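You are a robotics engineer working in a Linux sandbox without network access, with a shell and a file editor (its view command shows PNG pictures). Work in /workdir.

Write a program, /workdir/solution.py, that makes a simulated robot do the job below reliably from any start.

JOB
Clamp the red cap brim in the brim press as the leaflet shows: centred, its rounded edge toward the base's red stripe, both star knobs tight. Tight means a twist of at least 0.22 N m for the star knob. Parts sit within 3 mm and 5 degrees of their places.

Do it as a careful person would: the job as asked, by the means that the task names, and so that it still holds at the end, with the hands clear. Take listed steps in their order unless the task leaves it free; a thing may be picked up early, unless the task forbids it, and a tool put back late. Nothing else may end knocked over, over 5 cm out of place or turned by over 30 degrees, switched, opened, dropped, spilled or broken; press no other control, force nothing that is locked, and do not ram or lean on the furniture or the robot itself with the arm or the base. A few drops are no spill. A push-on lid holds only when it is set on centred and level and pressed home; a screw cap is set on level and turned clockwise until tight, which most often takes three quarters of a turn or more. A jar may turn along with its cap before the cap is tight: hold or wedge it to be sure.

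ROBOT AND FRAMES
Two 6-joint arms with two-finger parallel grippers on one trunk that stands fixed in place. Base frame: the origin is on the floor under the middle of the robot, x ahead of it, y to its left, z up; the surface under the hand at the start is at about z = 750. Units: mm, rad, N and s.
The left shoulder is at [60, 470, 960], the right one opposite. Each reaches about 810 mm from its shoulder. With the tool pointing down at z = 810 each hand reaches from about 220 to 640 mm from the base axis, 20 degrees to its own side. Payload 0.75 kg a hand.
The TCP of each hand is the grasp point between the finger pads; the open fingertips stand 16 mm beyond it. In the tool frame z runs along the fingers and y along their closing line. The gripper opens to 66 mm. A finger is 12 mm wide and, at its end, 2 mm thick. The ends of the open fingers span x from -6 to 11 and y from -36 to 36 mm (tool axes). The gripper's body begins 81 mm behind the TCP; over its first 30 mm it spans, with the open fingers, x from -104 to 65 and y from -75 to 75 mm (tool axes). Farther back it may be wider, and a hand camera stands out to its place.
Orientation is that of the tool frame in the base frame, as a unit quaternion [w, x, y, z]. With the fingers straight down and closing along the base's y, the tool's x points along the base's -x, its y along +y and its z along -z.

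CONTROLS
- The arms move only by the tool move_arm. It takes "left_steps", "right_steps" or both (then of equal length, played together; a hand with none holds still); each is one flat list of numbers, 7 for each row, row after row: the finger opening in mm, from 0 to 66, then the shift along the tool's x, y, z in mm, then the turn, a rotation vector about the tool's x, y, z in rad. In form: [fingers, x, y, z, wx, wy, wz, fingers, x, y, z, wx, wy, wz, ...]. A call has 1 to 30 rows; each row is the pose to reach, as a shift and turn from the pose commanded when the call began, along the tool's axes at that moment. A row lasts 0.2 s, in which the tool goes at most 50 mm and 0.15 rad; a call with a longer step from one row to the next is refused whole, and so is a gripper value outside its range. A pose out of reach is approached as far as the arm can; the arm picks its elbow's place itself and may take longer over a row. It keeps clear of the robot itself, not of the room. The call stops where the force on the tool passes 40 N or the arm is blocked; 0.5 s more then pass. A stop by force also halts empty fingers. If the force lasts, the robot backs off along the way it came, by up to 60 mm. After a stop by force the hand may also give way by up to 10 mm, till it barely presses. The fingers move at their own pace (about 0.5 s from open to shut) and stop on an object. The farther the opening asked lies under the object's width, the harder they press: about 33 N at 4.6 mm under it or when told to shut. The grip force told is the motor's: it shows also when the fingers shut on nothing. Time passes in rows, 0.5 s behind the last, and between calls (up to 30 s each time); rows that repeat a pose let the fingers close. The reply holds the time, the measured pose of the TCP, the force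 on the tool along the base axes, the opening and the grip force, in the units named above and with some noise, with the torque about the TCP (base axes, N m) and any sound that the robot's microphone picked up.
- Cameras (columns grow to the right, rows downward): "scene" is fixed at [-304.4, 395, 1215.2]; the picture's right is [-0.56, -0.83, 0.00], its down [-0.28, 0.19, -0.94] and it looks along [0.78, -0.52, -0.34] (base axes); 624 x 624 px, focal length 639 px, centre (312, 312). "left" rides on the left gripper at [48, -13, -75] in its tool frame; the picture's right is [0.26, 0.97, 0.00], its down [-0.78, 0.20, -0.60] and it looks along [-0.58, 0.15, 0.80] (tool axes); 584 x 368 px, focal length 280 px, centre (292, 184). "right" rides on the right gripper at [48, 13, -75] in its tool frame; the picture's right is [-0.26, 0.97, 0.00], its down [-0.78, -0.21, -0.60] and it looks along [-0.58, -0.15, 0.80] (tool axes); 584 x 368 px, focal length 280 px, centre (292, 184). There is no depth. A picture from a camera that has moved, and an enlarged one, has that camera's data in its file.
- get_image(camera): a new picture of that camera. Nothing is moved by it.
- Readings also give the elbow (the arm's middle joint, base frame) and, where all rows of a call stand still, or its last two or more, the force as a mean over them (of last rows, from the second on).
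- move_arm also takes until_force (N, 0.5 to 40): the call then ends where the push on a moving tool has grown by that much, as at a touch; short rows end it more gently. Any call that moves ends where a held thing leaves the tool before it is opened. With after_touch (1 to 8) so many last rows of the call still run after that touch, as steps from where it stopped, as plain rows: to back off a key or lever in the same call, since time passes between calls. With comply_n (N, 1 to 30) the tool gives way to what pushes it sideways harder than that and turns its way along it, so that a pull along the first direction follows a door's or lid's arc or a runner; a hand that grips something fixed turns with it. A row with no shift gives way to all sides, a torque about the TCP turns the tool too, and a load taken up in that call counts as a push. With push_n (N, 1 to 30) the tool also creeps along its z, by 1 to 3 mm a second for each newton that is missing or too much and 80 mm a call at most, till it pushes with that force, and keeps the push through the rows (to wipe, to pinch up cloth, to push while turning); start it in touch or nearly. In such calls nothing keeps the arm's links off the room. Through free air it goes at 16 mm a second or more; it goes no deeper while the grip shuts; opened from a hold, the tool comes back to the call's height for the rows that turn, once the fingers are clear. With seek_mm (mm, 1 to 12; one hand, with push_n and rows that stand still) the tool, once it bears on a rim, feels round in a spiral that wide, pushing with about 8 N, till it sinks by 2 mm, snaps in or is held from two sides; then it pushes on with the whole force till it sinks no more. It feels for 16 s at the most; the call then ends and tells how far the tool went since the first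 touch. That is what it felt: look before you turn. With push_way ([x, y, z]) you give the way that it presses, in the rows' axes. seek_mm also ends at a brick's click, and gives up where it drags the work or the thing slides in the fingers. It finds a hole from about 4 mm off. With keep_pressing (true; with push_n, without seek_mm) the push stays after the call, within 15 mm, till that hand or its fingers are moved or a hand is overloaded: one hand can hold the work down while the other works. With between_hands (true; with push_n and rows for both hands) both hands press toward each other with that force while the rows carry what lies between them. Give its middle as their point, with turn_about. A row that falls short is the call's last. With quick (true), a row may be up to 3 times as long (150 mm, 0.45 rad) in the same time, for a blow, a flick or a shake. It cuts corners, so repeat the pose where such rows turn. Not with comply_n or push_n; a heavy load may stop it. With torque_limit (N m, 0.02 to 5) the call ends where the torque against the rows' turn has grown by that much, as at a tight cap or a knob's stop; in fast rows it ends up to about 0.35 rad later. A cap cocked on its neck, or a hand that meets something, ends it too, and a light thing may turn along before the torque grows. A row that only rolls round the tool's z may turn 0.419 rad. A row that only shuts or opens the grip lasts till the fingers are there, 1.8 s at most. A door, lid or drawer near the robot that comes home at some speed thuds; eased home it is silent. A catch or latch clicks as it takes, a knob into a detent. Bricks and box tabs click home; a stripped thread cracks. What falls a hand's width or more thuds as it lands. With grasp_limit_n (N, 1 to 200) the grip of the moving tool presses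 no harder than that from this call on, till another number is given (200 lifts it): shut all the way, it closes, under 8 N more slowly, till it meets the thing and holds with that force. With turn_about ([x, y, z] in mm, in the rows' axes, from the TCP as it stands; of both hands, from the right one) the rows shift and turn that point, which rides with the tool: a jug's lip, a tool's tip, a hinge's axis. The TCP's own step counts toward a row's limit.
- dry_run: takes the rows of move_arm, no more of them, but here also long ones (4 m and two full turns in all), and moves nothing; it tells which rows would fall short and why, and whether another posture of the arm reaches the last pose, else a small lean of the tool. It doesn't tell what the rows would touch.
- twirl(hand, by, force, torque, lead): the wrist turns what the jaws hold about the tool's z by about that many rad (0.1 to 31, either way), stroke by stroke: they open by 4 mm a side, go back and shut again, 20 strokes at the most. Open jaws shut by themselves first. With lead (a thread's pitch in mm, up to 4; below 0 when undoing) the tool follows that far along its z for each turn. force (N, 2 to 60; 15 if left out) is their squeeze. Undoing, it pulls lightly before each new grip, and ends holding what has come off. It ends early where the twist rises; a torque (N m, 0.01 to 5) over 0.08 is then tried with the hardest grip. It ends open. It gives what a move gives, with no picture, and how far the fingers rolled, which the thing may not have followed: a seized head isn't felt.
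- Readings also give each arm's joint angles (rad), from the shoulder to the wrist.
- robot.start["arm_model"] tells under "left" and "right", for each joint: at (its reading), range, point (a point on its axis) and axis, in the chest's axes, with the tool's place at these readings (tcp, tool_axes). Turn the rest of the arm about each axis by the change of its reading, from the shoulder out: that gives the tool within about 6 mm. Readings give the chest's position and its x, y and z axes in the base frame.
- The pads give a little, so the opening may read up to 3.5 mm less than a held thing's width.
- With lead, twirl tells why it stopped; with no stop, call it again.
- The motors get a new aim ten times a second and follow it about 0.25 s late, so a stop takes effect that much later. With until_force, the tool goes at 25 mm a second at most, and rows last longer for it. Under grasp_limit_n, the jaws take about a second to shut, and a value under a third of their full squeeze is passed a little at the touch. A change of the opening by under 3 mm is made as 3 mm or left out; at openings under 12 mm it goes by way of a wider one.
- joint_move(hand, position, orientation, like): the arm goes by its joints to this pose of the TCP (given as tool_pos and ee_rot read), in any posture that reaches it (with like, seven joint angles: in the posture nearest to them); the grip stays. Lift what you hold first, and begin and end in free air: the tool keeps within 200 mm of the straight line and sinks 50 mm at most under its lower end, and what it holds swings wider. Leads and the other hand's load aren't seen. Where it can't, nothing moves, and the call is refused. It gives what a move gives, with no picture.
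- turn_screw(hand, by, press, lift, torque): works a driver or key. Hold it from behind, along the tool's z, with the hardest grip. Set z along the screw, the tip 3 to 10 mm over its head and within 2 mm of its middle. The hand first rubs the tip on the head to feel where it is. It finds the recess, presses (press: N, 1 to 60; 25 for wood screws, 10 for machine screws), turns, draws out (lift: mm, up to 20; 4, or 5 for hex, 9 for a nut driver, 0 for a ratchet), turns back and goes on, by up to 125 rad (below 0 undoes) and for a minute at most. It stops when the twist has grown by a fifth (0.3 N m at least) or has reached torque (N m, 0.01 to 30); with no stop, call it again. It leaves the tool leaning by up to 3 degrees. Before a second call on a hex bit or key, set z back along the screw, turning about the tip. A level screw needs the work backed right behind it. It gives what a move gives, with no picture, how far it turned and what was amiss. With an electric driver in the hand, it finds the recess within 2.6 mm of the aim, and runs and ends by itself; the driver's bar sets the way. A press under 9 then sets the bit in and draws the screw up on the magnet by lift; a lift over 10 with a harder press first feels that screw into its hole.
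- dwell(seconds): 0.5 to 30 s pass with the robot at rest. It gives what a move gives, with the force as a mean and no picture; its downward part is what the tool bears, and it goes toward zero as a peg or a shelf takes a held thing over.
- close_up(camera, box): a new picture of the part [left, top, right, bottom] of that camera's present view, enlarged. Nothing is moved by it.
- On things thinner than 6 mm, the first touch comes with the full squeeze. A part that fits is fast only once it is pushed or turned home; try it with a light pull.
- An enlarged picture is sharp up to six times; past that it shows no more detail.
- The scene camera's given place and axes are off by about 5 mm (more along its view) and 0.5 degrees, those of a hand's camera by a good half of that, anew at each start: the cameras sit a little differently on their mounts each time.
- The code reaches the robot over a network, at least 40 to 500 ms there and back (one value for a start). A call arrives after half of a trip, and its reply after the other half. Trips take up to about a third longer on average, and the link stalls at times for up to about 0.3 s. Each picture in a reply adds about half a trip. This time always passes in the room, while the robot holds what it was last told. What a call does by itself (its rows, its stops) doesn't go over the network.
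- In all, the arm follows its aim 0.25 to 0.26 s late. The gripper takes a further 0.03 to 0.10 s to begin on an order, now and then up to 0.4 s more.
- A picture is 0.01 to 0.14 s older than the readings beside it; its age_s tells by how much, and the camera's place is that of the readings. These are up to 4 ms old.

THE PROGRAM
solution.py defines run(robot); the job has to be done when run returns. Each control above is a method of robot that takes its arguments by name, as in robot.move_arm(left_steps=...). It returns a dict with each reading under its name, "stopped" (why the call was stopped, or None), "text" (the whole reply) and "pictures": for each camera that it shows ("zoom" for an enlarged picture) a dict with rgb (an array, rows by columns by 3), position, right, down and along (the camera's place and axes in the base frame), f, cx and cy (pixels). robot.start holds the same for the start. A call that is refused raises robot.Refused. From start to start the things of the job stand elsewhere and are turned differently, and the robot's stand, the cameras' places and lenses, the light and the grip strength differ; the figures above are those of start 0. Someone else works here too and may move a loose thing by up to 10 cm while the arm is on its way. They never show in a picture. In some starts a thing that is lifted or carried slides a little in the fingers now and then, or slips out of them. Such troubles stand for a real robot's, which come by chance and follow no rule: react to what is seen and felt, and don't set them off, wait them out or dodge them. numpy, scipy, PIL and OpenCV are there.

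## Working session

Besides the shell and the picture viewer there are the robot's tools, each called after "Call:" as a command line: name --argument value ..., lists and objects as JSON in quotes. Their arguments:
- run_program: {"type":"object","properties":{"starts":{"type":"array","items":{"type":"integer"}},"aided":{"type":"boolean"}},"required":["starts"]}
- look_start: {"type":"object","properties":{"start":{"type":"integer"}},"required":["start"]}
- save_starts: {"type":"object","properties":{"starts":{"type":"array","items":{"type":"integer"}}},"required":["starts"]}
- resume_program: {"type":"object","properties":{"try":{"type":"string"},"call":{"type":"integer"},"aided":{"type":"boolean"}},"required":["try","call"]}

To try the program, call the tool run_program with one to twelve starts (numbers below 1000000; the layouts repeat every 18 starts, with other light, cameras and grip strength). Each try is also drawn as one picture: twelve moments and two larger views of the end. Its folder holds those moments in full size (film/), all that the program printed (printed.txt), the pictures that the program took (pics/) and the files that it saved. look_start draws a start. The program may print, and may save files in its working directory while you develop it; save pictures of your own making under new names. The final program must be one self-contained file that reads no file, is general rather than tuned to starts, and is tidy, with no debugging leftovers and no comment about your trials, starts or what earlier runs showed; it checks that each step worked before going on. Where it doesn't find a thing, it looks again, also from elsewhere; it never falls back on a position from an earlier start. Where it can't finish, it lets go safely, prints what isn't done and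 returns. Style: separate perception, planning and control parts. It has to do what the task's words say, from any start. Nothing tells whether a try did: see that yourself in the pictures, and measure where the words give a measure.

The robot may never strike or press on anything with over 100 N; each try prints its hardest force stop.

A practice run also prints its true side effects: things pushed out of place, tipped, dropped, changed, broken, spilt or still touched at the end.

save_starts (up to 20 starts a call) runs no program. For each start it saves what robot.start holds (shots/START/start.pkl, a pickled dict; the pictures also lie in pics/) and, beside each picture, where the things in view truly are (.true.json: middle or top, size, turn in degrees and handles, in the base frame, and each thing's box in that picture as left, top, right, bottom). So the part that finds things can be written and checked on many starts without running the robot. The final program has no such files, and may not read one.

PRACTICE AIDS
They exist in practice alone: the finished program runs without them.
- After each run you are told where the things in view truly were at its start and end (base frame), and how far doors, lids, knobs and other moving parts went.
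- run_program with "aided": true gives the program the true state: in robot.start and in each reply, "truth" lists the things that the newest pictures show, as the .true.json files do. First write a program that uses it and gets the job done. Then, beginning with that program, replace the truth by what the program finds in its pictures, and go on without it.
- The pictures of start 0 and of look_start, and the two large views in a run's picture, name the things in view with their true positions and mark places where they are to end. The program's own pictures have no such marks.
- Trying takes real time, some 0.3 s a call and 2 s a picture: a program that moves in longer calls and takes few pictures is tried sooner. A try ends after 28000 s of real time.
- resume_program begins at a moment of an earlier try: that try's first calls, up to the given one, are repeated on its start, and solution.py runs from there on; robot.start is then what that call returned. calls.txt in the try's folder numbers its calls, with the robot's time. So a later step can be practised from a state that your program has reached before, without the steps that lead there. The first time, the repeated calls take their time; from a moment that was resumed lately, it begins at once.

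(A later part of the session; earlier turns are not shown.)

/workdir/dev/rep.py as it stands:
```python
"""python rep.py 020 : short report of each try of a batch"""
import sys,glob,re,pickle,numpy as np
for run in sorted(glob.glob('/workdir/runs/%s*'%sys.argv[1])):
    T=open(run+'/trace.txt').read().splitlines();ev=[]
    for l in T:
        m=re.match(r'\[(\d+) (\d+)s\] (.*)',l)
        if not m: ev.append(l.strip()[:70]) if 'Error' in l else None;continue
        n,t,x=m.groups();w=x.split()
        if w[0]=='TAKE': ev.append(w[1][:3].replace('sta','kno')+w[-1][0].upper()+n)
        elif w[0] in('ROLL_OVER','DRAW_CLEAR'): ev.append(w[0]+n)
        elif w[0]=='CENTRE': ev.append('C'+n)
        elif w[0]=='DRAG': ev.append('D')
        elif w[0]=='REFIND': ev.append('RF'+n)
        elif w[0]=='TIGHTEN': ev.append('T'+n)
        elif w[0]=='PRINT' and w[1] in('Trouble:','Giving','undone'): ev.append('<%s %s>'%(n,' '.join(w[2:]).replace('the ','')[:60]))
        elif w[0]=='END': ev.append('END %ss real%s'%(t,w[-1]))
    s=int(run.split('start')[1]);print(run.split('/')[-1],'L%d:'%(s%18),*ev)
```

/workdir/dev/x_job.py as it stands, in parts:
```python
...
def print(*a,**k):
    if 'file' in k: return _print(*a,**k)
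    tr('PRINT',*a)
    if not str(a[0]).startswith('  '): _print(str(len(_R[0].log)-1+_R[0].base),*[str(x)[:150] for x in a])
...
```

Call:
run_program --starts '[218,219,220,221,222,224,225,228,229,230]' --aided false

```text
start 218: the program ran to its end; ended at 1206 s after 520 calls; force stops 0; side effects: none; picture: runs/031_start218/film.png
truly, at the start (base frame, mm): press base middle [397.0, 67.0, 796.0], turned -19.0 degrees; lower mould middle [280.0, 342.0, 783.0], turned 96.0 degrees; cap brim middle [477.0, 322.0, 788.0], turned -79.0 degrees; upper mould middle [429.0, -222.0, 780.0], turned 3.0 degrees; stop sleeve middle [501.0, -128.0, 785.0], turned -119.0 degrees; washer middle [402.0, -103.0, 769.0], turned -87.0 degrees; stop sleeve middle [550.0, -163.0, 785.0], turned -174.0 degrees; washer middle [405.0, -158.0, 769.0], turned -87.0 degrees; star knob middle [347.0, -99.0, 771.0], turned 31.0 degrees; star knob middle [325.0, -162.0, 771.0], turned -87.0 degrees; brim board middle [418.0, 310.0, 777.0], turned -79.0 degrees; clamp board middle [425.0, -162.0, 761.0], turned -87.0 degrees; brim press leaflet middle [719.0, 98.0, 883.0], turned -87.0 degrees; cap brush middle [509.0, -378.0, 766.0], turned -62.0 degrees; box lid middle [563.0, 558.0, 850.0], turned -88.0 degrees
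truly, at the end (base frame, mm): press base middle [347.0, 23.0, 796.0], turned 28.0 degrees; lower mould middle [347.0, 23.0, 789.0], turned -152.0 degrees; cap brim middle [344.0, 27.0, 798.0], turned 28.0 degrees; upper mould middle [347.0, 23.0, 810.0], turned 27.0 degrees; stop sleeve middle [446.0, 74.0, 791.0], turned -129.0 degrees; washer middle [446.0, 74.0, 833.0], turned -121.0 degrees; stop sleeve middle [247.0, -29.0, 791.0], turned -162.0 degrees; washer middle [247.0, -29.0, 833.0], turned -48.0 degrees; star knob middle [248.0, -29.0, 847.0], turned 31.0 degrees; star knob middle [446.0, 75.0, 847.0], turned -29.0 degrees; box lid middle [563.0, 558.0, 850.0], turned -88.0 degrees; brim board middle [418.0, 310.0, 777.0], turned -79.0 degrees; cap brush middle [509.0, -378.0, 766.0], turned -62.0 degrees; baseball cap middle [594.0, 555.0, 824.0], its own corners [[465.0, 634.0, 788.0], [465.0, 491.0, 777.0], [673.0, 480.0, 810.0], [670.0, 616.0, 832.0]], 71% lying open; lint roller roll middle [522.0, -557.0, 776.0], turned to 0.0 degrees (shut 0.0, open 360.0); baseball cap middle [572.0, 564.0, 799.0], its own corners [[423.0, 630.0, 765.0], [433.0, 480.0, 763.0], [643.0, 488.0, 765.0], [700.0, 657.0, 812.0]], 68% lying open
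truly, parts that move: lint roller roll turns from 0 (shut) to 360 (open) degrees: 0 at the start, 0 to 0 on the way, 0 at the end
284 Trouble: the star knob is not where it should be.
520 undone []

start 219: the program ran to its end; ended at 1009 s after 472 calls; force stops 0; side effects: none; picture: runs/031_start219/film.png
truly, at the start (base frame, mm): press base middle [473.0, 55.0, 796.0], turned 180.0 degrees; lower mould middle [364.0, 341.0, 783.0], turned -132.0 degrees; cap brim middle [529.0, 365.0, 788.0], turned -85.0 degrees; upper mould middle [426.0, -176.0, 780.0], turned 4.0 degrees; stop sleeve middle [518.0, -91.0, 785.0], turned -66.0 degrees; washer middle [397.0, -57.0, 769.0], turned -86.0 degrees; stop sleeve middle [448.0, -83.0, 785.0], turned -64.0 degrees; washer middle [401.0, -112.0, 769.0], turned -86.0 degrees; star knob middle [585.0, -58.0, 765.0], turned 6.0 degrees; star knob middle [315.0, -47.0, 771.0], turned -87.0 degrees; brim board middle [470.0, 360.0, 777.0], turned -85.0 degrees; clamp board middle [421.0, -116.0, 761.0], turned -86.0 degrees; brim press leaflet middle [783.0, 126.0, 883.0], turned -85.0 degrees
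truly, at the end (base frame, mm): press base middle [399.0, 88.0, 796.0], turned -153.0 degrees; lower mould middle [398.0, 88.0, 789.0], turned -153.0 degrees; cap brim middle [400.0, 85.0, 798.0], turned -153.0 degrees; upper mould middle [399.0, 89.0, 810.0], turned 27.0 degrees; stop sleeve middle [300.0, 37.0, 791.0], turned -40.0 degrees; washer middle [498.0, 140.0, 833.0], turned -72.0 degrees; stop sleeve middle [498.0, 140.0, 791.0], turned -81.0 degrees; washer middle [299.0, 37.0, 833.0], turned -86.0 degrees; star knob middle [499.0, 140.0, 847.0], turned 0.0 degrees; star knob middle [300.0, 37.0, 847.0], turned -86.0 degrees; brim board middle [470.0, 360.0, 777.0], turned -85.0 degrees; box lid middle [613.0, 608.0, 850.0], turned -88.0 degrees; lint roller roll middle [572.0, -507.0, 776.0], turned to 0.0 degrees (shut 0.0, open 360.0); lint roller middle [565.0, -558.0, 776.0], turned 82.0 degrees; cap brush middle [559.0, -328.0, 766.0], turned -62.0 degrees
truly, parts that move: lint roller roll turns from 0 (shut) to 360 (open) degrees: 0 at the start, 0 to 0 on the way, 0 at the end
472 undone []

start 220: the program ran to its end; ended at 1028 s after 503 calls; force stops 0; side effects: none; picture: runs/031_start220/film.png
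truly, at the start (base frame, mm): press base middle [349.0, 113.0, 796.0], turned -112.0 degrees; lower mould middle [259.0, 390.0, 783.0], turned -146.0 degrees; cap brim middle [430.0, 365.0, 788.0], turned -90.0 degrees; upper mould middle [365.0, -195.0, 780.0], turned 0.0 degrees; stop sleeve middle [295.0, -132.0, 785.0], turned 46.0 degrees; washer middle [345.0, -75.0, 769.0], turned -90.0 degrees; stop sleeve middle [521.0, -36.0, 777.0], turned -56.0 degrees; washer middle [345.0, -130.0, 769.0], turned -90.0 degrees; star knob middle [430.0, -95.0, 771.0], turned -176.0 degrees; star knob middle [209.0, -117.0, 763.0], turned 72.0 degrees; clamp board middle [365.0, -135.0, 761.0], turned -90.0 degrees; cap brush middle [459.0, -328.0, 766.0], turned -62.0 degrees; brim board middle [370.0, 365.0, 777.0], turned -90.0 degrees
truly, at the end (base frame, mm): press base middle [339.0, 42.0, 796.0], turned -164.0 degrees; lower mould middle [340.0, 42.0, 789.0], turned -164.0 degrees; cap brim middle [340.0, 39.0, 798.0], turned -164.0 degrees; upper mould middle [340.0, 42.0, 810.0], turned 16.0 degrees; stop sleeve middle [447.0, 72.0, 791.0], turned 77.0 degrees; washer middle [232.0, 12.0, 833.0], turned -90.0 degrees; stop sleeve middle [232.0, 12.0, 791.0], turned 6.0 degrees; washer middle [447.0, 72.0, 833.0], turned -58.0 degrees; star knob middle [231.0, 12.0, 847.0], turned 172.0 degrees; star knob middle [447.0, 73.0, 847.0], turned 115.0 degrees; brim board middle [370.0, 365.0, 777.0], turned -90.0 degrees; box lid middle [513.0, 608.0, 850.0], turned -88.0 degrees; lint roller roll middle [472.0, -507.0, 776.0], turned to 0.0 degrees (shut 0.0, open 360.0); cap brush middle [459.0, -328.0, 766.0], turned -62.0 degrees; lint roller middle [465.0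, -558.0, 776.0], turned 82.0 degrees; baseball cap middle [544.0, 604.0, 824.0], its own corners [[415.0, 684.0, 788.0], [415.0, 541.0, 777.0], [623.0, 530.0, 810.0], [620.0, 666.0, 832.0]], 71% lying open
truly, parts that move: lint roller roll turns from 0 (shut) to 360 (open) degrees: 0 at the start, 0 to 0 on the way, 0 at the end; spray bottle trigger turns from 0 (shut) to 20 (open) degrees: -0 at the start, -0 to -0 on the way, -0 at the end
503 undone []

start 221: the program ran to its end; ended at 955 s after 483 calls; force stops 0; side effects: none; picture: runs/031_start221/film.png
truly, at the start (base frame, mm): press base middle [401.0, 8.0, 796.0], turned -150.0 degrees; lower mould middle [337.0, 297.0, 783.0], turned -19.0 degrees; cap brim middle [464.0, 246.0, 788.0], turned -101.0 degrees; upper mould middle [395.0, -280.0, 780.0], turned 4.0 degrees; stop sleeve middle [421.0, -194.0, 785.0], turned -128.0 degrees; washer middle [367.0, -162.0, 769.0], turned -86.0 degrees; stop sleeve middle [312.0, -239.0, 785.0], turned 11.0 degrees; star knob middle [282.0, -155.0, 771.0], turned 85.0 degrees; star knob middle [519.0, -170.0, 771.0], turned 154.0 degrees; brim board middle [405.0, 257.0, 777.0], turned -101.0 degrees; clamp board middle [391.0, -220.0, 761.0], turned -86.0 degrees; cap brush middle [509.0, -428.0, 766.0], turned -62.0 degrees; brim press leaflet middle [716.0, 133.0, 883.0], turned -106.0 degrees; lint roller roll middle [522.0, -607.0, 776.0], turned to 0.0 degrees (shut 0.0, open 360.0); sponge middle [690.0, -485.0, 766.0]
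truly, at the end (base frame, mm): press base middle [354.0, -20.0, 796.0], turned 151.0 degrees; lower mould middle [354.0, -20.0, 789.0], turned -28.0 degrees; cap brim middle [351.0, -25.0, 798.0], turned 152.0 degrees; upper mould middle [354.0, -21.0, 810.0], turned -29.0 degrees; stop sleeve middle [255.0, 34.0, 791.0], turned -50.0 degrees; washer middle [256.0, 34.0, 833.0], turned -38.0 degrees; stop sleeve middle [452.0, -74.0, 791.0], turned 0.0 degrees; washer middle [452.0, -74.0, 833.0], turned -89.0 degrees; star knob middle [452.0, -73.0, 847.0], turned 46.0 degrees; star knob middle [255.0, 34.0, 847.0], turned -157.0 degrees; box lid middle [563.0, 508.0, 850.0], turned -88.0 degrees; baseball cap middle [594.0, 505.0, 824.0], its own corners [[465.0, 584.0, 788.0], [465.0, 441.0, 777.0], [673.0, 430.0, 810.0], [670.0, 566.0, 832.0]], 71% lying open; cap brush middle [509.0, -428.0, 766.0], turned -62.0 degrees; baseball cap middle [572.0, 514.0, 799.0], its own corners [[423.0, 580.0, 765.0], [433.0, 430.0, 763.0], [643.0, 438.0, 765.0], [700.0, 607.0, 812.0]], 68% lying open; baseball cap middle [569.0, 514.0, 796.0], its own corners [[433.0, 586.0, 756.0], [439.0, 432.0, 756.0], [647.0, 453.0, 764.0], [648.0, 589.0, 766.0]], 70% lying open; brim board middle [405.0, 257.0, 777.0], turned -101.0 degrees
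truly, parts that move: lint roller roll turns from 0 (shut) to 360 (open) degrees: 0 at the start, 0 to 0 on the way, 0 at the end
483 undone []

start 222: the program ran to its end; ended at 900 s after 428 calls; force stops 0; side effects: none; picture: runs/031_start222/film.png
truly, at the start (base frame, mm): press base middle [373.0, -7.0, 796.0], turned 158.0 degrees; lower mould middle [278.0, 306.0, 781.0], turned -88.0 degrees; cap brim middle [454.0, 201.0, 788.0], turned -86.0 degrees; upper mould middle [439.0, -332.0, 780.0], turned 7.0 degrees; stop sleeve middle [564.0, -227.0, 785.0], turned 70.0 degrees; washer middle [404.0, -216.0, 769.0], turned -83.0 degrees; stop sleeve middle [484.0, -219.0, 785.0], turned 97.0 degrees; washer middle [411.0, -270.0, 769.0], turned -83.0 degrees; star knob middle [304.0, -189.0, 765.0], turned -113.0 degrees; star knob middle [300.0, -286.0, 771.0], turned -140.0 degrees; clamp board middle [431.0, -273.0, 761.0], turned -83.0 degrees; brim board middle [395.0, 196.0, 777.0], turned -86.0 degrees; cap brush middle [509.0, -478.0, 766.0], turned -62.0 degrees; brim press leaflet middle [721.0, -120.0, 883.0], turned -93.0 degrees
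truly, at the end (base frame, mm): press base middle [357.0, -44.0, 796.0], turned 142.0 degrees; lower mould middle [357.0, -43.0, 789.0], turned 142.0 degrees; cap brim middle [354.0, -48.0, 798.0], turned 142.0 degrees; upper mould middle [357.0, -45.0, 810.0], turned -38.0 degrees; stop sleeve middle [445.0, -113.0, 791.0], turned 64.0 degrees; washer middle [269.0, 25.0, 833.0], turned -63.0 degrees; stop sleeve middle [270.0, 26.0, 791.0], turned 119.0 degrees; washer middle [446.0, -113.0, 833.0], turned -60.0 degrees; star knob middle [445.0, -113.0, 847.0], turned -93.0 degrees; star knob middle [270.0, 26.0, 847.0], turned -136.0 degrees; box lid middle [563.0, 458.0, 850.0], turned -88.0 degrees; baseball cap middle [594.0, 455.0, 824.0], its own corners [[465.0, 534.0, 788.0], [465.0, 391.0, 777.0], [673.0, 380.0, 810.0], [670.0, 516.0, 832.0]], 71% lying open; baseball cap middle [572.0, 464.0, 799.0], its own corners [[423.0, 530.0, 765.0], [433.0, 380.0, 763.0], [643.0, 388.0, 765.0], [700.0, 557.0, 812.0]], 68% lying open; baseball cap middle [569.0, 464.0, 796.0], its own corners [[433.0, 536.0, 756.0], [439.0, 382.0, 756.0], [647.0, 403.0, 764.0], [648.0, 539.0, 766.0]], 70% lying open; cap brush middle [509.0, -478.0, 766.0], turned -62.0 degrees; clamp board middle [430.0, -273.0, 761.0], turned -83.0 degrees
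truly, parts that move: lint roller roll turns from 0 (shut) to 360 (open) degrees: 0 at the start, 0 to 0 on the way, 0 at the end
428 undone []

start 224: the program ran to its end; ended at 984 s after 482 calls; force stops 0; side effects: none; picture: runs/031_start224/film.png
truly, at the start (base frame, mm): press base middle [494.0, -26.0, 796.0], turned -165.0 degrees; lower mould middle [340.0, 217.0, 783.0], turned -44.0 degrees; cap brim middle [520.0, 207.0, 788.0], turned -88.0 degrees; upper mould middle [471.0, -334.0, 780.0], turned -4.0 degrees; stop sleeve middle [596.0, -155.0, 760.0], turned 178.0 degrees; washer middle [459.0, -213.0, 769.0], turned -94.0 degrees; stop sleeve middle [307.0, -199.0, 777.0], turned 9.0 degrees; washer middle [455.0, -268.0, 769.0], turned -94.0 degrees; star knob middle [379.0, -208.0, 771.0], turned -94.0 degrees; star knob middle [664.0, -285.0, 763.0], turned 16.0 degrees; clamp board middle [475.0, -274.0, 761.0], turned -94.0 degrees; brim board middle [460.0, 205.0, 777.0], turned -88.0 degrees; cap brush middle [559.0, -478.0, 766.0], turned -62.0 degrees
truly, at the end (base frame, mm): press base middle [403.0, -53.0, 796.0], turned 144.0 degrees; lower mould middle [402.0, -54.0, 789.0], turned -36.0 degrees; cap brim middle [399.0, -57.0, 798.0], turned 144.0 degrees; upper mould middle [402.0, -53.0, 810.0], turned 144.0 degrees; stop sleeve middle [493.0, -119.0, 791.0], turned -12.0 degrees; washer middle [312.0, 12.0, 833.0], turned -49.0 degrees; stop sleeve middle [313.0, 12.0, 791.0], turned -11.0 degrees; washer middle [493.0, -119.0, 833.0], turned -42.0 degrees; star knob middle [312.0, 12.0, 847.0], turned -53.0 degrees; star knob middle [494.0, -119.0, 847.0], turned -32.0 degrees;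 box lid middle [613.0, 458.0, 850.0], turned -88.0 degrees; baseball cap middle [644.0, 454.0, 824.0], its own corners [[515.0, 534.0, 788.0], [515.0, 391.0, 777.0], [723.0, 380.0, 810.0], [720.0, 516.0, 832.0]], 71% lying open; baseball cap middle [622.0, 464.0, 799.0], its own corners [[473.0, 530.0, 765.0], [483.0, 380.0, 763.0], [693.0, 388.0, 765.0], [750.0, 557.0, 812.0]], 68% lying open; clamp board middle [474.0, -274.0, 761.0], turned -94.0 degrees; baseball cap middle [619.0, 464.0, 796.0], its own corners [[483.0, 536.0, 756.0], [489.0, 382.0, 756.0], [697.0, 403.0, 764.0], [698.0, 538.0, 766.0]], 70% lying open; cap brush middle [559.0, -478.0, 766.0], turned -62.0 degrees
truly, parts that move: lint roller roll turns from 0 (shut) to 360 (open) degrees: 0 at the start, 0 to 0 on the way, 0 at the end; spray bottle trigger turns from 0 (shut) to 20 (open) degrees: -0 at the start, -0 to -0 on the way, -0 at the end
482 undone []

start 225: the program ran to its end; ended at 900 s after 414 calls; force stops 0; side effects: none; picture: runs/031_start225/film.png
truly, at the start (base frame, mm): press base middle [442.0, 23.0, 796.0], turned -76.0 degrees; lower mould middle [246.0, 216.0, 783.0], turned 93.0 degrees; cap brim middle [408.0, 269.0, 788.0], turned -94.0 degrees; upper mould middle [432.0, -296.0, 776.0], turned 178.0 degrees; stop sleeve middle [523.0, -172.0, 777.0], turned 38.0 degrees; washer middle [333.0, -169.0, 769.0], turned -92.0 degrees; stop sleeve middle [227.0, -166.0, 785.0], turned -6.0 degrees; washer middle [330.0, -224.0, 769.0], turned -92.0 degrees; star knob middle [402.0, -177.0, 771.0], turned -171.0 degrees; star knob middle [217.0, -223.0, 771.0], turned 132.0 degrees; brim board middle [348.0, 273.0, 777.0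], turned -94.0 degrees; clamp board middle [350.0, -230.0, 761.0], turned -92.0 degrees; brim press leaflet middle [704.0, 8.0, 883.0], turned -101.0 degrees; cap brush middle [459.0, -428.0, 766.0], turned -62.0 degrees
truly, at the end (base frame, mm): press base middle [340.0, -26.0, 796.0], turned -30.0 degrees; lower mould middle [339.0, -26.0, 789.0], turned -30.0 degrees; cap brim middle [342.0, -22.0, 798.0], turned -30.0 degrees; upper mould middle [339.0, -25.0, 810.0], turned 150.0 degrees; stop sleeve middle [436.0, -82.0, 791.0], turned -110.0 degrees; washer middle [437.0, -81.0, 833.0], turned -107.0 degrees; stop sleeve middle [243.0, 30.0, 791.0], turned 54.0 degrees; washer middle [243.0, 30.0, 833.0], turned -68.0 degrees; star knob middle [437.0, -82.0, 847.0], turned -178.0 degrees; star knob middle [242.0, 30.0, 847.0], turned -160.0 degrees; box lid middle [513.0, 508.0, 850.0], turned -88.0 degrees; baseball cap middle [544.0, 505.0, 824.0], its own corners [[415.0, 584.0, 788.0], [415.0, 441.0, 777.0], [623.0, 430.0, 810.0], [620.0, 566.0, 832.0]], 71% lying open; baseball cap middle [522.0, 514.0, 799.0], its own corners [[373.0, 580.0, 765.0], [383.0, 430.0, 763.0], [593.0, 438.0, 765.0], [650.0, 607.0, 812.0]], 68% lying open; cap brush middle [459.0, -428.0, 766.0], turned -62.0 degrees; baseball cap middle [519.0, 514.0, 796.0], its own corners [[383.0, 586.0, 756.0], [389.0, 432.0, 756.0], [597.0, 453.0, 764.0], [598.0, 589.0, 766.0]], 70% lying open; storage box middle [513.0, 508.0, 800.0], turned -88.0 degrees
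truly, parts that move: lint roller roll turns from 0 (shut) to 360 (open) degrees: 0 at the start, 0 to 0 on the way, 0 at the end
414 undone []

start 228: the program ran to its end; ended at 871 s after 440 calls; force stops 0; side effects: none; picture: runs/031_start228/film.png
truly, at the start (base frame, mm): press base middle [386.0, 123.0, 796.0], turned -169.0 degrees; lower mould middle [292.0, 339.0, 783.0], turned 61.0 degrees; cap brim middle [486.0, 315.0, 788.0], turned -91.0 degrees; upper mould middle [415.0, -245.0, 780.0], turned 0.0 degrees; stop sleeve middle [445.0, -133.0, 785.0], turned 157.0 degrees; washer middle [395.0, -125.0, 769.0], turned -90.0 degrees; stop sleeve middle [574.0, -182.0, 777.0], turned -124.0 degrees; washer middle [395.0, -180.0, 769.0], turned -90.0 degrees; star knob middle [541.0, -126.0, 771.0], turned 68.0 degrees; star knob middle [343.0, -87.0, 763.0], turned -48.0 degrees; brim board middle [426.0, 316.0, 777.0], turned -91.0 degrees; clamp board middle [415.0, -185.0, 761.0], turned -90.0 degrees; brim press leaflet middle [720.0, 95.0, 883.0], turned -97.0 degrees
truly, at the end (base frame, mm): press base middle [354.0, 21.0, 796.0], turned -162.0 degrees; lower mould middle [354.0, 20.0, 789.0], turned -162.0 degrees; cap brim middle [356.0, 17.0, 798.0], turned -162.0 degrees; upper mould middle [354.0, 20.0, 810.0], turned 18.0 degrees; stop sleeve middle [247.0, -14.0, 791.0], turned -155.0 degrees; washer middle [461.0, 54.0, 833.0], turned -43.0 degrees; stop sleeve middle [460.0, 54.0, 791.0], turned -123.0 degrees; washer middle [247.0, -14.0, 833.0], turned -42.0 degrees; star knob middle [460.0, 55.0, 847.0], turned 66.0 degrees; star knob middle [247.0, -13.0, 847.0], turned 113.0 degrees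; box lid middle [563.0, 558.0, 850.0], turned -88.0 degrees; brim board middle [426.0, 316.0, 777.0], turned -91.0 degrees; cap brush middle [509.0, -378.0, 766.0], turned -62.0 degrees; baseball cap middle [594.0, 555.0, 824.0], its own corners [[465.0, 634.0, 788.0], [465.0, 491.0, 777.0], [673.0, 480.0, 810.0], [670.0, 616.0, 832.0]], 71% lying open; baseball cap middle [572.0, 564.0, 799.0], its own corners [[423.0, 630.0, 765.0], [433.0, 480.0, 763.0], [643.0, 488.0, 765.0], [700.0, 657.0, 812.0]], 68% lying open; lint roller roll middle [522.0, -557.0, 776.0], turned to 0.0 degrees (shut 0.0, open 360.0)
truly, parts that move: lint roller roll turns from 0 (shut) to 360 (open) degrees: 0 at the start, 0 to 0 on the way, 0 at the end
440 undone []

start 229: the program ran to its end; ended at 914 s after 396 calls; force stops 0; side effects: none; picture: runs/031_start229/film.png
truly, at the start (base frame, mm): press base middle [390.0, 2.0, 796.0], turned 164.0 degrees; lower mould middle [308.0, 183.0, 783.0], turned 19.0 degrees; cap brim middle [452.0, 229.0, 788.0], turned -80.0 degrees; upper mould middle [396.0, -280.0, 780.0], turned 4.0 degrees; stop sleeve middle [571.0, -287.0, 777.0], turned 63.0 degrees; washer middle [368.0, -162.0, 769.0], turned -86.0 degrees; stop sleeve middle [257.0, -180.0, 785.0], turned 60.0 degrees; washer middle [372.0, -216.0, 769.0], turned -86.0 degrees; star knob middle [419.0, -148.0, 771.0], turned 82.0 degrees; star knob middle [478.0, -205.0, 772.0], turned 70.0 degrees; brim board middle [393.0, 219.0, 777.0], turned -80.0 degrees; clamp board middle [392.0, -220.0, 761.0], turned -86.0 degrees; brim press leaflet middle [733.0, 97.0, 883.0], turned -78.0 degrees
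truly, at the end (base frame, mm): press base middle [327.0, -27.0, 796.0], turned 150.0 degrees; lower mould middle [327.0, -27.0, 789.0], turned -30.0 degrees; cap brim middle [325.0, -32.0, 798.0], turned 150.0 degrees; upper mould middle [329.0, -27.0, 810.0], turned -30.0 degrees; stop sleeve middle [425.0, -82.0, 791.0], turned 107.0 degrees; washer middle [424.0, -83.0, 833.0], turned -86.0 degrees; stop sleeve middle [231.0, 29.0, 791.0], turned 76.0 degrees; washer middle [231.0, 29.0, 833.0], turned 0.0 degrees; star knob middle [425.0, -83.0, 847.0], turned 171.0 degrees; star knob middle [230.0, 28.0, 847.0], turned 112.0 degrees; box lid middle [563.0, 508.0, 850.0], turned -88.0 degrees; baseball cap middle [594.0, 504.0, 824.0], its own corners [[465.0, 584.0, 788.0], [465.0, 441.0, 777.0], [673.0, 430.0, 810.0], [670.0, 566.0, 832.0]], 71% lying open; cap brush middle [509.0, -428.0, 766.0], turned -62.0 degrees; baseball cap middle [572.0, 514.0, 799.0], its own corners [[423.0, 580.0, 765.0], [433.0, 430.0, 763.0], [643.0, 438.0, 765.0], [700.0, 607.0, 812.0]], 68% lying open; baseball cap middle [569.0, 514.0, 796.0], its own corners [[433.0, 586.0, 756.0], [439.0, 432.0, 756.0], [647.0, 453.0, 764.0], [648.0, 588.0, 766.0]], 70% lying open; storage box middle [563.0, 508.0, 800.0], turned -88.0 degrees
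truly, parts that move: lint roller roll turns from 0 (shut) to 360 (open) degrees: 0 at the start, 0 to 0 on the way, 0 at the end
396 undone []

start 230: the program ran to its end; ended at 1168 s after 538 calls; force stops 0; side effects: none; picture: runs/031_start230/film.png
truly, at the start (base frame, mm): press base middle [432.0, 11.0, 796.0], turned -152.0 degrees; lower mould middle [355.0, 231.0, 783.0], turned -3.0 degrees; cap brim middle [508.0, 221.0, 788.0], turned -95.0 degrees; upper mould middle [465.0, -295.0, 780.0], turned 0.0 degrees; stop sleeve middle [500.0, -231.0, 785.0], turned -72.0 degrees; washer middle [445.0, -175.0, 769.0], turned -90.0 degrees; stop sleeve middle [599.0, -157.0, 785.0], turned -32.0 degrees; washer middle [445.0, -230.0, 769.0], turned -90.0 degrees; star knob middle [339.0, -120.0, 768.0], turned 2.0 degrees; star knob middle [309.0, -226.0, 763.0], turned -160.0 degrees; brim board middle [448.0, 227.0, 777.0], turned -95.0 degrees; clamp board middle [465.0, -235.0, 761.0], turned -90.0 degrees
truly, at the end (base frame, mm): press base middle [381.0, 11.0, 796.0], turned -138.0 degrees; lower mould middle [382.0, 12.0, 789.0], turned -138.0 degrees; cap brim middle [385.0, 9.0, 798.0], turned -138.0 degrees; upper mould middle [382.0, 12.0, 810.0], turned 42.0 degrees; stop sleeve middle [298.0, -63.0, 791.0], turned -42.0 degrees; washer middle [298.0, -63.0, 833.0], turned -31.0 degrees; stop sleeve middle [465.0, 86.0, 791.0], turned 23.0 degrees; washer middle [465.0, 86.0, 833.0], turned -34.0 degrees; star knob middle [465.0, 86.0, 847.0], turned -74.0 degrees; star knob middle [298.0, -63.0, 847.0], turned -122.0 degrees; box lid middle [613.0, 508.0, 850.0], turned -88.0 degrees; baseball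 cap middle [644.0, 505.0, 824.0], its own corners [[515.0, 584.0, 788.0], [515.0, 441.0, 777.0], [723.0, 430.0, 810.0], [720.0, 566.0, 832.0]], 71% lying open; cap brush middle [559.0, -428.0, 766.0], turned -62.0 degrees; brim board middle [448.0, 227.0, 777.0], turned -95.0 degrees; clamp board middle [465.0, -235.0, 761.0], turned -90.0 degrees
truly, parts that move: lint roller roll turns from 0 (shut) to 360 (open) degrees: 0 at the start, 0 to 0 on the way, 0 at the end
538 undone []
```

```bash
cd /workdir; pkill -f "free -m"; sort -k2 -n dev/mem.txt | tail -1; sort -k3 -n dev/mem.txt | tail -1; python dev/rep.py 031 | cut -c1-330
cat > dev/chk.py <<'EOF'
"""rows: start bx by yaw  brimx brimy brimyaw lowx lowy upx upy"""
import sys,numpy as np
for l in sys.stdin:
    s,bx,by,a,x,y,b,lx,ly,ux,uy=map(float,l.split());c,n=np.cos(np.radians(a)),np.sin(np.radians(a));R=np.array([[c,n],[-n,c]])
    f=lambda x,y:R@(x-bx,y-by)
    print(int(s),'brim off',(f(x,y)-(0,4.8)).round(1),'turn',b-a,'lower',f(lx,ly).round(1),'upper',f(ux,uy).round(1))
EOF
python dev/chk.py <<'EOF'
218 347 23 28 344 27 28 347 23 347 23
219 399 88 -153 400 85 -153 398 88 399 89
220 339 42 -164 340 39 -164 340 42 340 42
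221 354 -20 151 351 -25 152 354 -20 354 -21
222 357 -44 142 354 -48 142 357 -43 357 -45
224 403 -53 144 399 -57 144 402 -54 402 -53
225 340 -26 -30 342 -22 -30 339 -26 339 -25
228 354 21 -162 356 17 -162 354 20 354 20
229 327 -27 150 325 -32 150 327 -27 329 -27
230 381 11 -138 385 9 -138 382 12 382 12
EOF
grep -h "twist" runs/031*/trace.txt | awk '{print $5,$6,$7,$8}' | tr '\n' ';'
```

```text
01:20:36 2284 325768
01:20:36 2284 325768
031_start218 L2: D RF74 D RF94 D RF113 D RF131 lowL137 briL152 sleR172 sleR201 uppR224 wasR244 wasR265 knoR280 <284 star knob is not where it should be.> RF285 knoR292 knoL306 T325 knoR403 T428 <520 []> END 1206s real2445
031_start219 L3: D RF53 D RF71 D RF90 lowL96 briL112 sleR131 sleL148 uppR169 wasR191 wasL207 knoL223 T241 knoR320 knoL338 knoL353 T375 <472 []> END 1009s real2027
031_start220 L4: D RF54 D RF73 D RF95 lowL102 briL117 briL140 sleR159 sleL176 uppR197 wasR223 wasL239 knoR255 T274 knoR356 knoL371 knoL387 T413 <503 []> END 1028s real2063
031_start221 L5: D RF57 D RF78 D RF98 lowL105 briL132 sleR152 sleR169 uppR189 wasR241 wasR256 knoR271 T289 knoR369 T392 <483 []> END 955s real2046
031_start222 L6: D RF54 lowL60 briL76 sleR96 sleR112 uppR132 wasR160 wasR175 knoR190 T208 knoR289 knoR304 T334 <428 []> END 900s real1910
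031_start224 L8: D RF63 D RF85 D RF106 lowL113 briL129 sleR149 sleR165 uppR185 wasR205 wasR220 knoR238 T256 knoR329 knoR344 knoR358 C380 T392 <482 []> END 984s real2019
031_start225 L9: D RF59 lowL66 briL84 sleR103 sleR120 uppR140 wasR169 wasR184 knoR199 T217 knoR299 T322 <414 []> END 900s real1932
031_start228 L12: D RF54 D RF73 lowL79 briL94 sleR114 sleR131 uppR151 wasR171 wasR186 knoR201 T219 knoR303 knoL318 T343 <440 []> END 871s real1825
031_start229 L13: D RF52 lowL59 briL78 sleR98 sleR115 uppR135 wasR155 wasR170 knoR185 T203 knoR282 T305 <396 []> END 914s real1924
031_start230 L14: D RF64 D RF85 D RF109 D RF130 D RF152 lowL159 briL175 sleR195 sleR212 uppR232 wasR252 wasR270 knoR285 T311 knoR391 knoR406 knoL420 T445 <538 []> END 1168s real2323
218 brim off [-0.8  0.1] turn 0.0 lower [0. 0.] upper [0. 0.]
219 brim off [ 0.5 -1.7] turn 0.0 lower [ 0.9 -0.5] upper [-0.5 -0.9]
220 brim off [-0.1 -1.6] turn 0.0 lower [-1.   0.3] upper [-1.   0.3]
221 brim off [0.2 1. ] turn 1.0 lower [0. 0.] upper [-0.5  0.9]
222 brim off [-0.1  0.2] turn 0.0 lower [ 0.6 -0.8] upper [-0.6  0.8]
224 brim off [0.9 0.8] turn 0.0 lower [0.2 1.4] upper [0.8 0.6]
225 brim off [-0.3 -0.3] turn 0.0 lower [-0.9 -0.5] upper [-1.4  0.4]
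228 brim off [-0.7 -0.4] turn 0.0 lower [0.3 1. ] upper [0.3 1. ]
229 brim off [-0.8  0.5] turn 0.0 lower [0. 0.] upper [-1.7 -1. ]
230 brim off [-1.6 -0.6] turn 0.0 lower [-1.4 -0.1] upper [-1.4 -0.1]
True 0.49 0.11 0.17;True 0.45 0.09 0.12;True 0.43 0.11 0.13;True 0.54 0.13 0.22;True 0.48 0.13 0.16;True 0.46 0.12 0.07;True 0.5 0.14 0.17;True 0.66 0.15 0.0;True 0.47 0.12 0.12;True 0.49 0.13 0.02;True 0.67 0.09 0.01;True 0.56 0.14 0.01;True 0.59 0.11 0.17;True 0.45 0.11 0.12;True 0.51 0.13 0.17;True 0.47 0.11 0.18;True 0.46 0.12 0.12;True 0.48 0.1 0.17;True 0.57 0.11 0.01;True 0.5 0.14 0.12;
```

View /workdir/runs/031_start224/film.png

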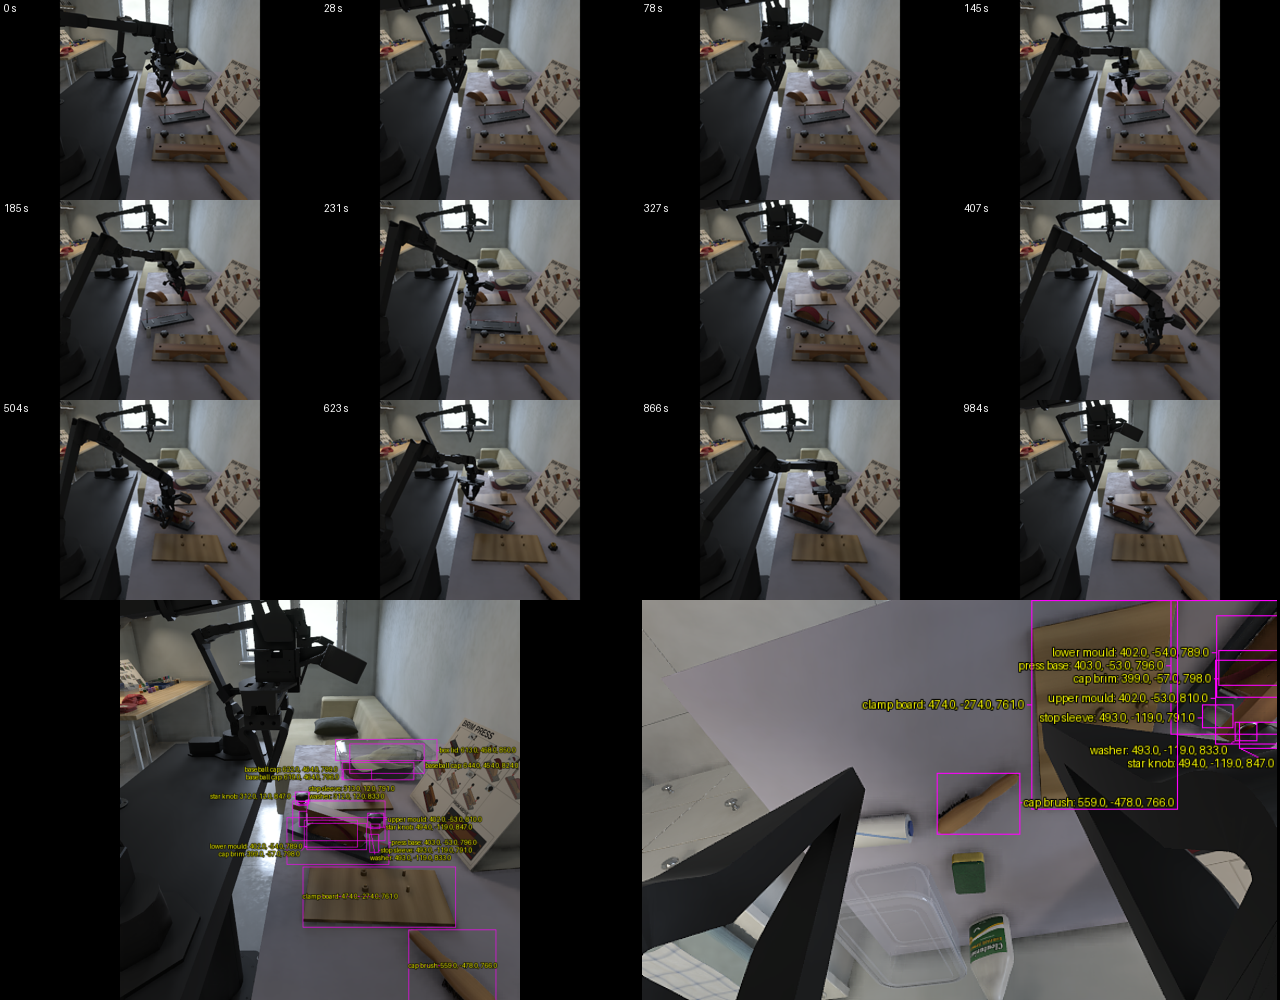

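```bash
cd /workdir && cat build.py && ls src && wc -l src/*.py && cat src/70_job.py
```

```text
import glob,sys
def text(): return ''.join(open(f).read() for f in sorted(glob.glob('/workdir/src/[0-9]*.py'))).rstrip()+'\n'
if __name__=='__main__':
    t=text();open('/workdir/dev/sol.py','w').write(t)
    if len(sys.argv)>1:
        tail='' if sys.argv[1]=='final' else '\n\n'+''.join(open('/workdir/dev/'+a+'.py').read() for a in sys.argv[1:])
        open('/workdir/solution.py','w').write(t+tail)
00_head.py
10_geometry.py
20_shapes.py
25_kinds.py
28_colour.py
30_vision.py
35_world.py
40_eyes.py
50_planning.py
60_control.py
65_skills.py
70_job.py
    43 src/00_head.py
   183 src/10_geometry.py
   131 src/20_shapes.py
   122 src/25_kinds.py
    51 src/28_colour.py
   386 src/30_vision.py
   201 src/35_world.py
   390 src/40_eyes.py
   432 src/50_planning.py
   140 src/60_control.py
   475 src/65_skills.py
   255 src/70_job.py
  2809 total


# ======================================================================================
# The job
# ======================================================================================

class Job:
    """The leaflet's steps."""

    def __init__(self, robot):
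        self.worker = Worker(robot)
        self.world, self.eyes = self.worker.world, self.worker.eyes
        studs = (STUD_X, -STUD_X)
        bar = PLATE_TOP + SLEEVE_LENGTH + BAR_TOP - BAR_BOTTOM
        self.seats = ([Seat(LOWER, shift(z=PLATE_TOP), 4.5), Seat(BRIM, shift(z=28.9), 3)]
                      + [Seat(SLEEVE, shift(x, 0, PLATE_TOP), STUD_TOP - PLATE_TOP, 3) for x in studs]
                      + [Seat(UPPER, shift(z=bar - BAR_TOP), STUD_TOP - PLATE_TOP - SLEEVE_LENGTH, 2)]
                      + [Seat(WASHER, shift(x, 0, bar), STUD_TOP - bar, 4) for x in studs]
                      + [Seat(KNOB, shift(x, 0, bar + WASHER_THICKNESS), 8, 6) for x in studs])
        self.base_placed_at = None

    @property
    def base(self):
        return self.world.all(BASE)[0]

    def seats_for(self, kind):
        return [seat for seat in self.seats if seat.kind is kind]

    def errand(self, thing, seat):
        return Errand(self.world, self.worker.reaches, self.worker.terrain(thing), thing, seat)

    # ---- trouble

    def attempt(self, step, subject, tries):
        """Repeat a step until it reports success, setting things right after each trouble."""
        troubles = [None]
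        for _ in range(tries):
            try:
                if troubles[-1]:
                    self.recover(troubles[-1], subject)
                if step():
                    return
                troubles.append(None)
            except Trouble as trouble:
                print(f"Trouble: {trouble}.")
                troubles.append(trouble)
                if [str(earlier) for earlier in troubles[-3:]] == [str(trouble)] * 3:
                    break
        raise Trouble(f"the {subject.kind.name} would not go to its place")

    def recover(self, trouble, thing):
        """Get the hand clear, and see where the thing is now."""
        worker = self.worker
        lost = thing.parent in HANDS and not worker.feel(thing)
        worker.back_off(thing.kind.grip.opening if thing.kind.grip else BasePlanner.OPENING)
        if isinstance(trouble, Lost):
            thing, lost = trouble.thing, True
        if lost or (thing.parent not in HANDS and not worker.look_at(thing, 2)):
            ways = {KNOB: shift(z=[1, 7]), WASHER: [shift(), *turn_z(np.arange(6)) @ shift(z=7) @ turn_x(0.55)]}
            seats = [self.base.local @ seat.local @ way for seat in self.seats_for(thing.kind)
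                     for way in ways.get(thing.kind, [shift()])]
            last = self.world.pose(thing)
            worker.refind(thing, [last] + seats)
            if norm(thing.kind.middle_at(thing.local) - thing.kind.middle_at(last)) < 3:   # only hard to see
                thing.plainness = max(thing.plainness - 0.25, 0.5)

    # ---- checks

    def offset(self, thing, seat):
        """The twist from a seat to a thing."""
        twists = offset(self.base.local @ seat.local, self.world.pose(thing) @ thing.kind.twins)
        return twists[norm(twists[:, 3:]).argmin()]

    def miss(self, thing, seat):
        """How far a thing lies from its seat, as a share of what is put up with."""
        miss = self.offset(thing, seat)
        turn = norm(miss[3:]) / 0.07 if thing.kind.grip.spins < 3 else norm(miss[3:5]) / 0.25
        across, up = (4, {KNOB: 12, SLEEVE: 8}.get(thing.kind, 4)) if seat.on_stud else (2.5, 2.5)
        return max(norm(miss[:2]) / across, miss[2] / up, -miss[2] / 5, turn)

    def sits(self, thing, seat, share=1.0):
        """Whether a thing sits in its seat; the brim and doubtful cases are measured from two more sides."""
        miss = self.miss(thing, seat)
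        if miss < 3 and (thing.kind is BRIM or miss > 0.8 * share):
            if thing.kind is BRIM and miss < 1.5:   # on the mould, it can only have slid and turned
                local = seat.local @ nudge(self.offset(thing, seat) * (1, 1, 0, 0, 0, 1))
                self.world.put(thing, self.base, local, spread_of(BRIM, local, 1.5, 0.3, 0.01, 0.02))
            else:
                self.world.loosen(thing, spread_of(thing.kind, thing.local, 1.5, 1.5, 0.02, 0.02))
            if not self.worker.look_at(thing, 2):
                raise Lost(thing)
            miss = self.miss(thing, seat)
        return miss < share

    def check_brim(self, slack):
        """The brim lies loose: centre it if it has crept sideways, and uncover it if it has to be laid anew."""
        brim, upper, washer = (self.seats_for(kind)[0] for kind in (BRIM, UPPER, WASHER))
        brim.done, rounds = upper.done, itertools.count()

        def step():
            brim.done = self.sits(brim.thing, brim, 1.1 if upper.done else 0.9) or washer.done
            along, aside = self.offset(brim.thing, brim)[:2]
            if next(rounds) > 2 or not slack < abs(aside) < 8 or abs(along) > 8:
                return True
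            if grasp := self.errand(brim.thing, brim).grasp():
                self.worker.centre(*grasp, brim, aside)
            return not grasp

        try:
            self.attempt(step, brim.thing, 6)
        except Trouble:
            self.worker.back_off(WIDE_OPEN)
        if not brim.done and upper.done:
            upper.done = False
            self.attempt(lambda: self.move(upper.thing, upper, [], aside=True), upper.thing, 4)

    # ---- the steps

    def survey(self):
        """Look over the table, then over the boards and what lies round them, then for what is still missing."""
        worker, eyes = self.worker, self.eyes
        worker.begin()
        views = [eyes.look("scene")]
        points = np.mgrid[170:760:25, -480:500:25, TABLE + 10:TABLE + 11].reshape(3, -1).T

        def near(x, y, along, across):
            return np.exp(-((points[:, 0] - x) / along) ** 2 - ((points[:, 1] - y) / across) ** 2)

        for width in (260, 500):
            for hand, y in zip(HANDS, (200, -200)):
                views += worker.tour(hand, points, near(430, y, width, width), 4)
            if eyes.find_landmarks(views):
                break
        else:
            raise Trouble("the two boards are nowhere to be seen")
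        boards, between = [eyes.home(BRIM), eyes.home(KNOB)], eyes.home(BASE)
        for hand in reversed(HANDS):
            own = min(boards, key=lambda place: norm(place - worker.reaches[hand].shoulder))
            views += worker.tour(hand, points, 2 * near(*own[:2], 190, 130) + near(*between[:2], 190, 100), 4)
        eyes.find_all(views)
        for kind in (BASE, LOWER, BRIM, UPPER, SLEEVE, WASHER, KNOB):
            while self.world.missing(kind):
                views = worker.find(kind, views)
        for seat in self.seats:
            seat.parent = self.base
            seat.thing = self.world.all(seat.kind)[self.seats_for(seat.kind).index(seat)]

    def place_base(self):
        """Slide the base to where upright tools reach its studs."""
        worker, base, fees = self.worker, self.base, iter(1.5 * 1.4 ** np.arange(12))

        def step():
            drag = BasePlanner(self.world, worker.reaches, worker.terrain(base), self.seats).next_drag(base, next(fees))
            return drag is None or worker.drag(base, *drag)

        self.attempt(step, base, 12)
        self.base_placed_at = base.local

    def move(self, thing, seat, shunned, aside=False):
        """Take a thing up and set it down, in its seat or on the way there."""
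        worker = self.worker
        if thing.parent not in HANDS:
            errand = self.errand(thing, seat)
            if not (grasp := errand.grasp(shunned)):
                if thing.kind in RIGID and self.world.pose(thing)[2, 2] < 0.9:
                    worker.roll_over(thing, *errand.rollover())
                else:
                    worker.draw_clear(thing, *errand.pinch())
                return False
            shunned.append(self.world.pose(thing) @ grasp[1])
            worker.take(thing, *grasp)
        place = self.errand(thing, seat).destination(aside)
        worker.set_down(thing, place)
        worker.let_go(thing, place)
        return True

    def fill(self, seat):
        """Bring a thing to its seat and see that it sits there."""
        thing, shunned, held = seat.thing, [], []

        def step():
            held.append(thing.parent in HANDS)
            if seat.kind is LOWER and norm(offset(self.base_placed_at, self.base.local)[:3]) > 20:
                if held[-1]:
                    self.move(thing, seat, shunned, aside=True)
                self.place_base()
                return False
            share = 0.7 if thing.kind is BRIM and len(held) < 4 else 1
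            if not held[-1] and self.sits(thing, seat, share):
                return True
            self.move(thing, seat, shunned, aside=held[-2:] == [True, True])
            return self.sits(thing, seat, share)

        self.attempt(step, thing, 14)
        if thing.parent is not seat.parent:
            local = inv(self.base.local) @ self.world.pose(thing)
            self.world.put(thing, self.base, local, spread_of(thing.kind, local, 1, 1, 0.02, 0.02))

    def screw_on(self, seat):
        self.fill(seat)
        if seat is self.seats[-1]:
            self.check_brim(1.3)
        self.attempt(lambda: self.worker.tighten(seat) if self.miss(seat.thing, seat) < 2 else self.fill(seat),
                     seat.thing, 5)

    def inspect(self):
        """Look the finished press over; a step counts as done only if its thing still sits."""
        for seat in self.seats:
            self.world.loosen(seat.thing, spread_of(seat.kind, seat.thing.local, 1, 0.5, 0.01, 0.01))
        self.worker.look_at(self.base, 3)
        for seat in self.seats:
            seat.done = self.miss(seat.thing, seat) < 1.2

    def work(self):
        self.survey()
        self.place_base()
        for _ in range(2 * len(self.seats)):
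            seat = next((seat for seat in self.seats if not seat.done), None)
            if seat is None:
                self.check_brim(2.2)
                return self.inspect()
            if seat.kind is KNOB:
                self.screw_on(seat)
            else:
                self.fill(seat)
            seat.done = True
            if seat in (self.seats_for(SLEEVE)[-1], self.seats_for(UPPER)[0]):
                self.check_brim(1.3)

    def leave(self):
        """Put down what is still held and take the hands away."""
        worker = self.worker
        for seat in self.seats:
            with suppress(Trouble):
                if seat.thing and worker.feel(seat.thing):
                    self.move(seat.thing, seat, [], aside=True)
            with suppress(Trouble):
                if seat.thing and worker.feel(seat.thing):
                    worker.drop_off(seat.thing.parent)
        for _ in range(2):
            with suppress(Trouble):
                worker.back_off(WIDE_OPEN)
            with suppress(Trouble):
                worker.park()


def run(robot):
    job = Job(robot)
    try:
        job.work()
    except (Trouble, ValueError) as trouble:
        print(f"Giving up: {trouble}.")
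    job.leave()
    undone = [seat.kind.name for seat in job.seats if not seat.done]
    print("Not done: " + ", ".join(undone) + "." if undone else "The brim is clamped.")
```

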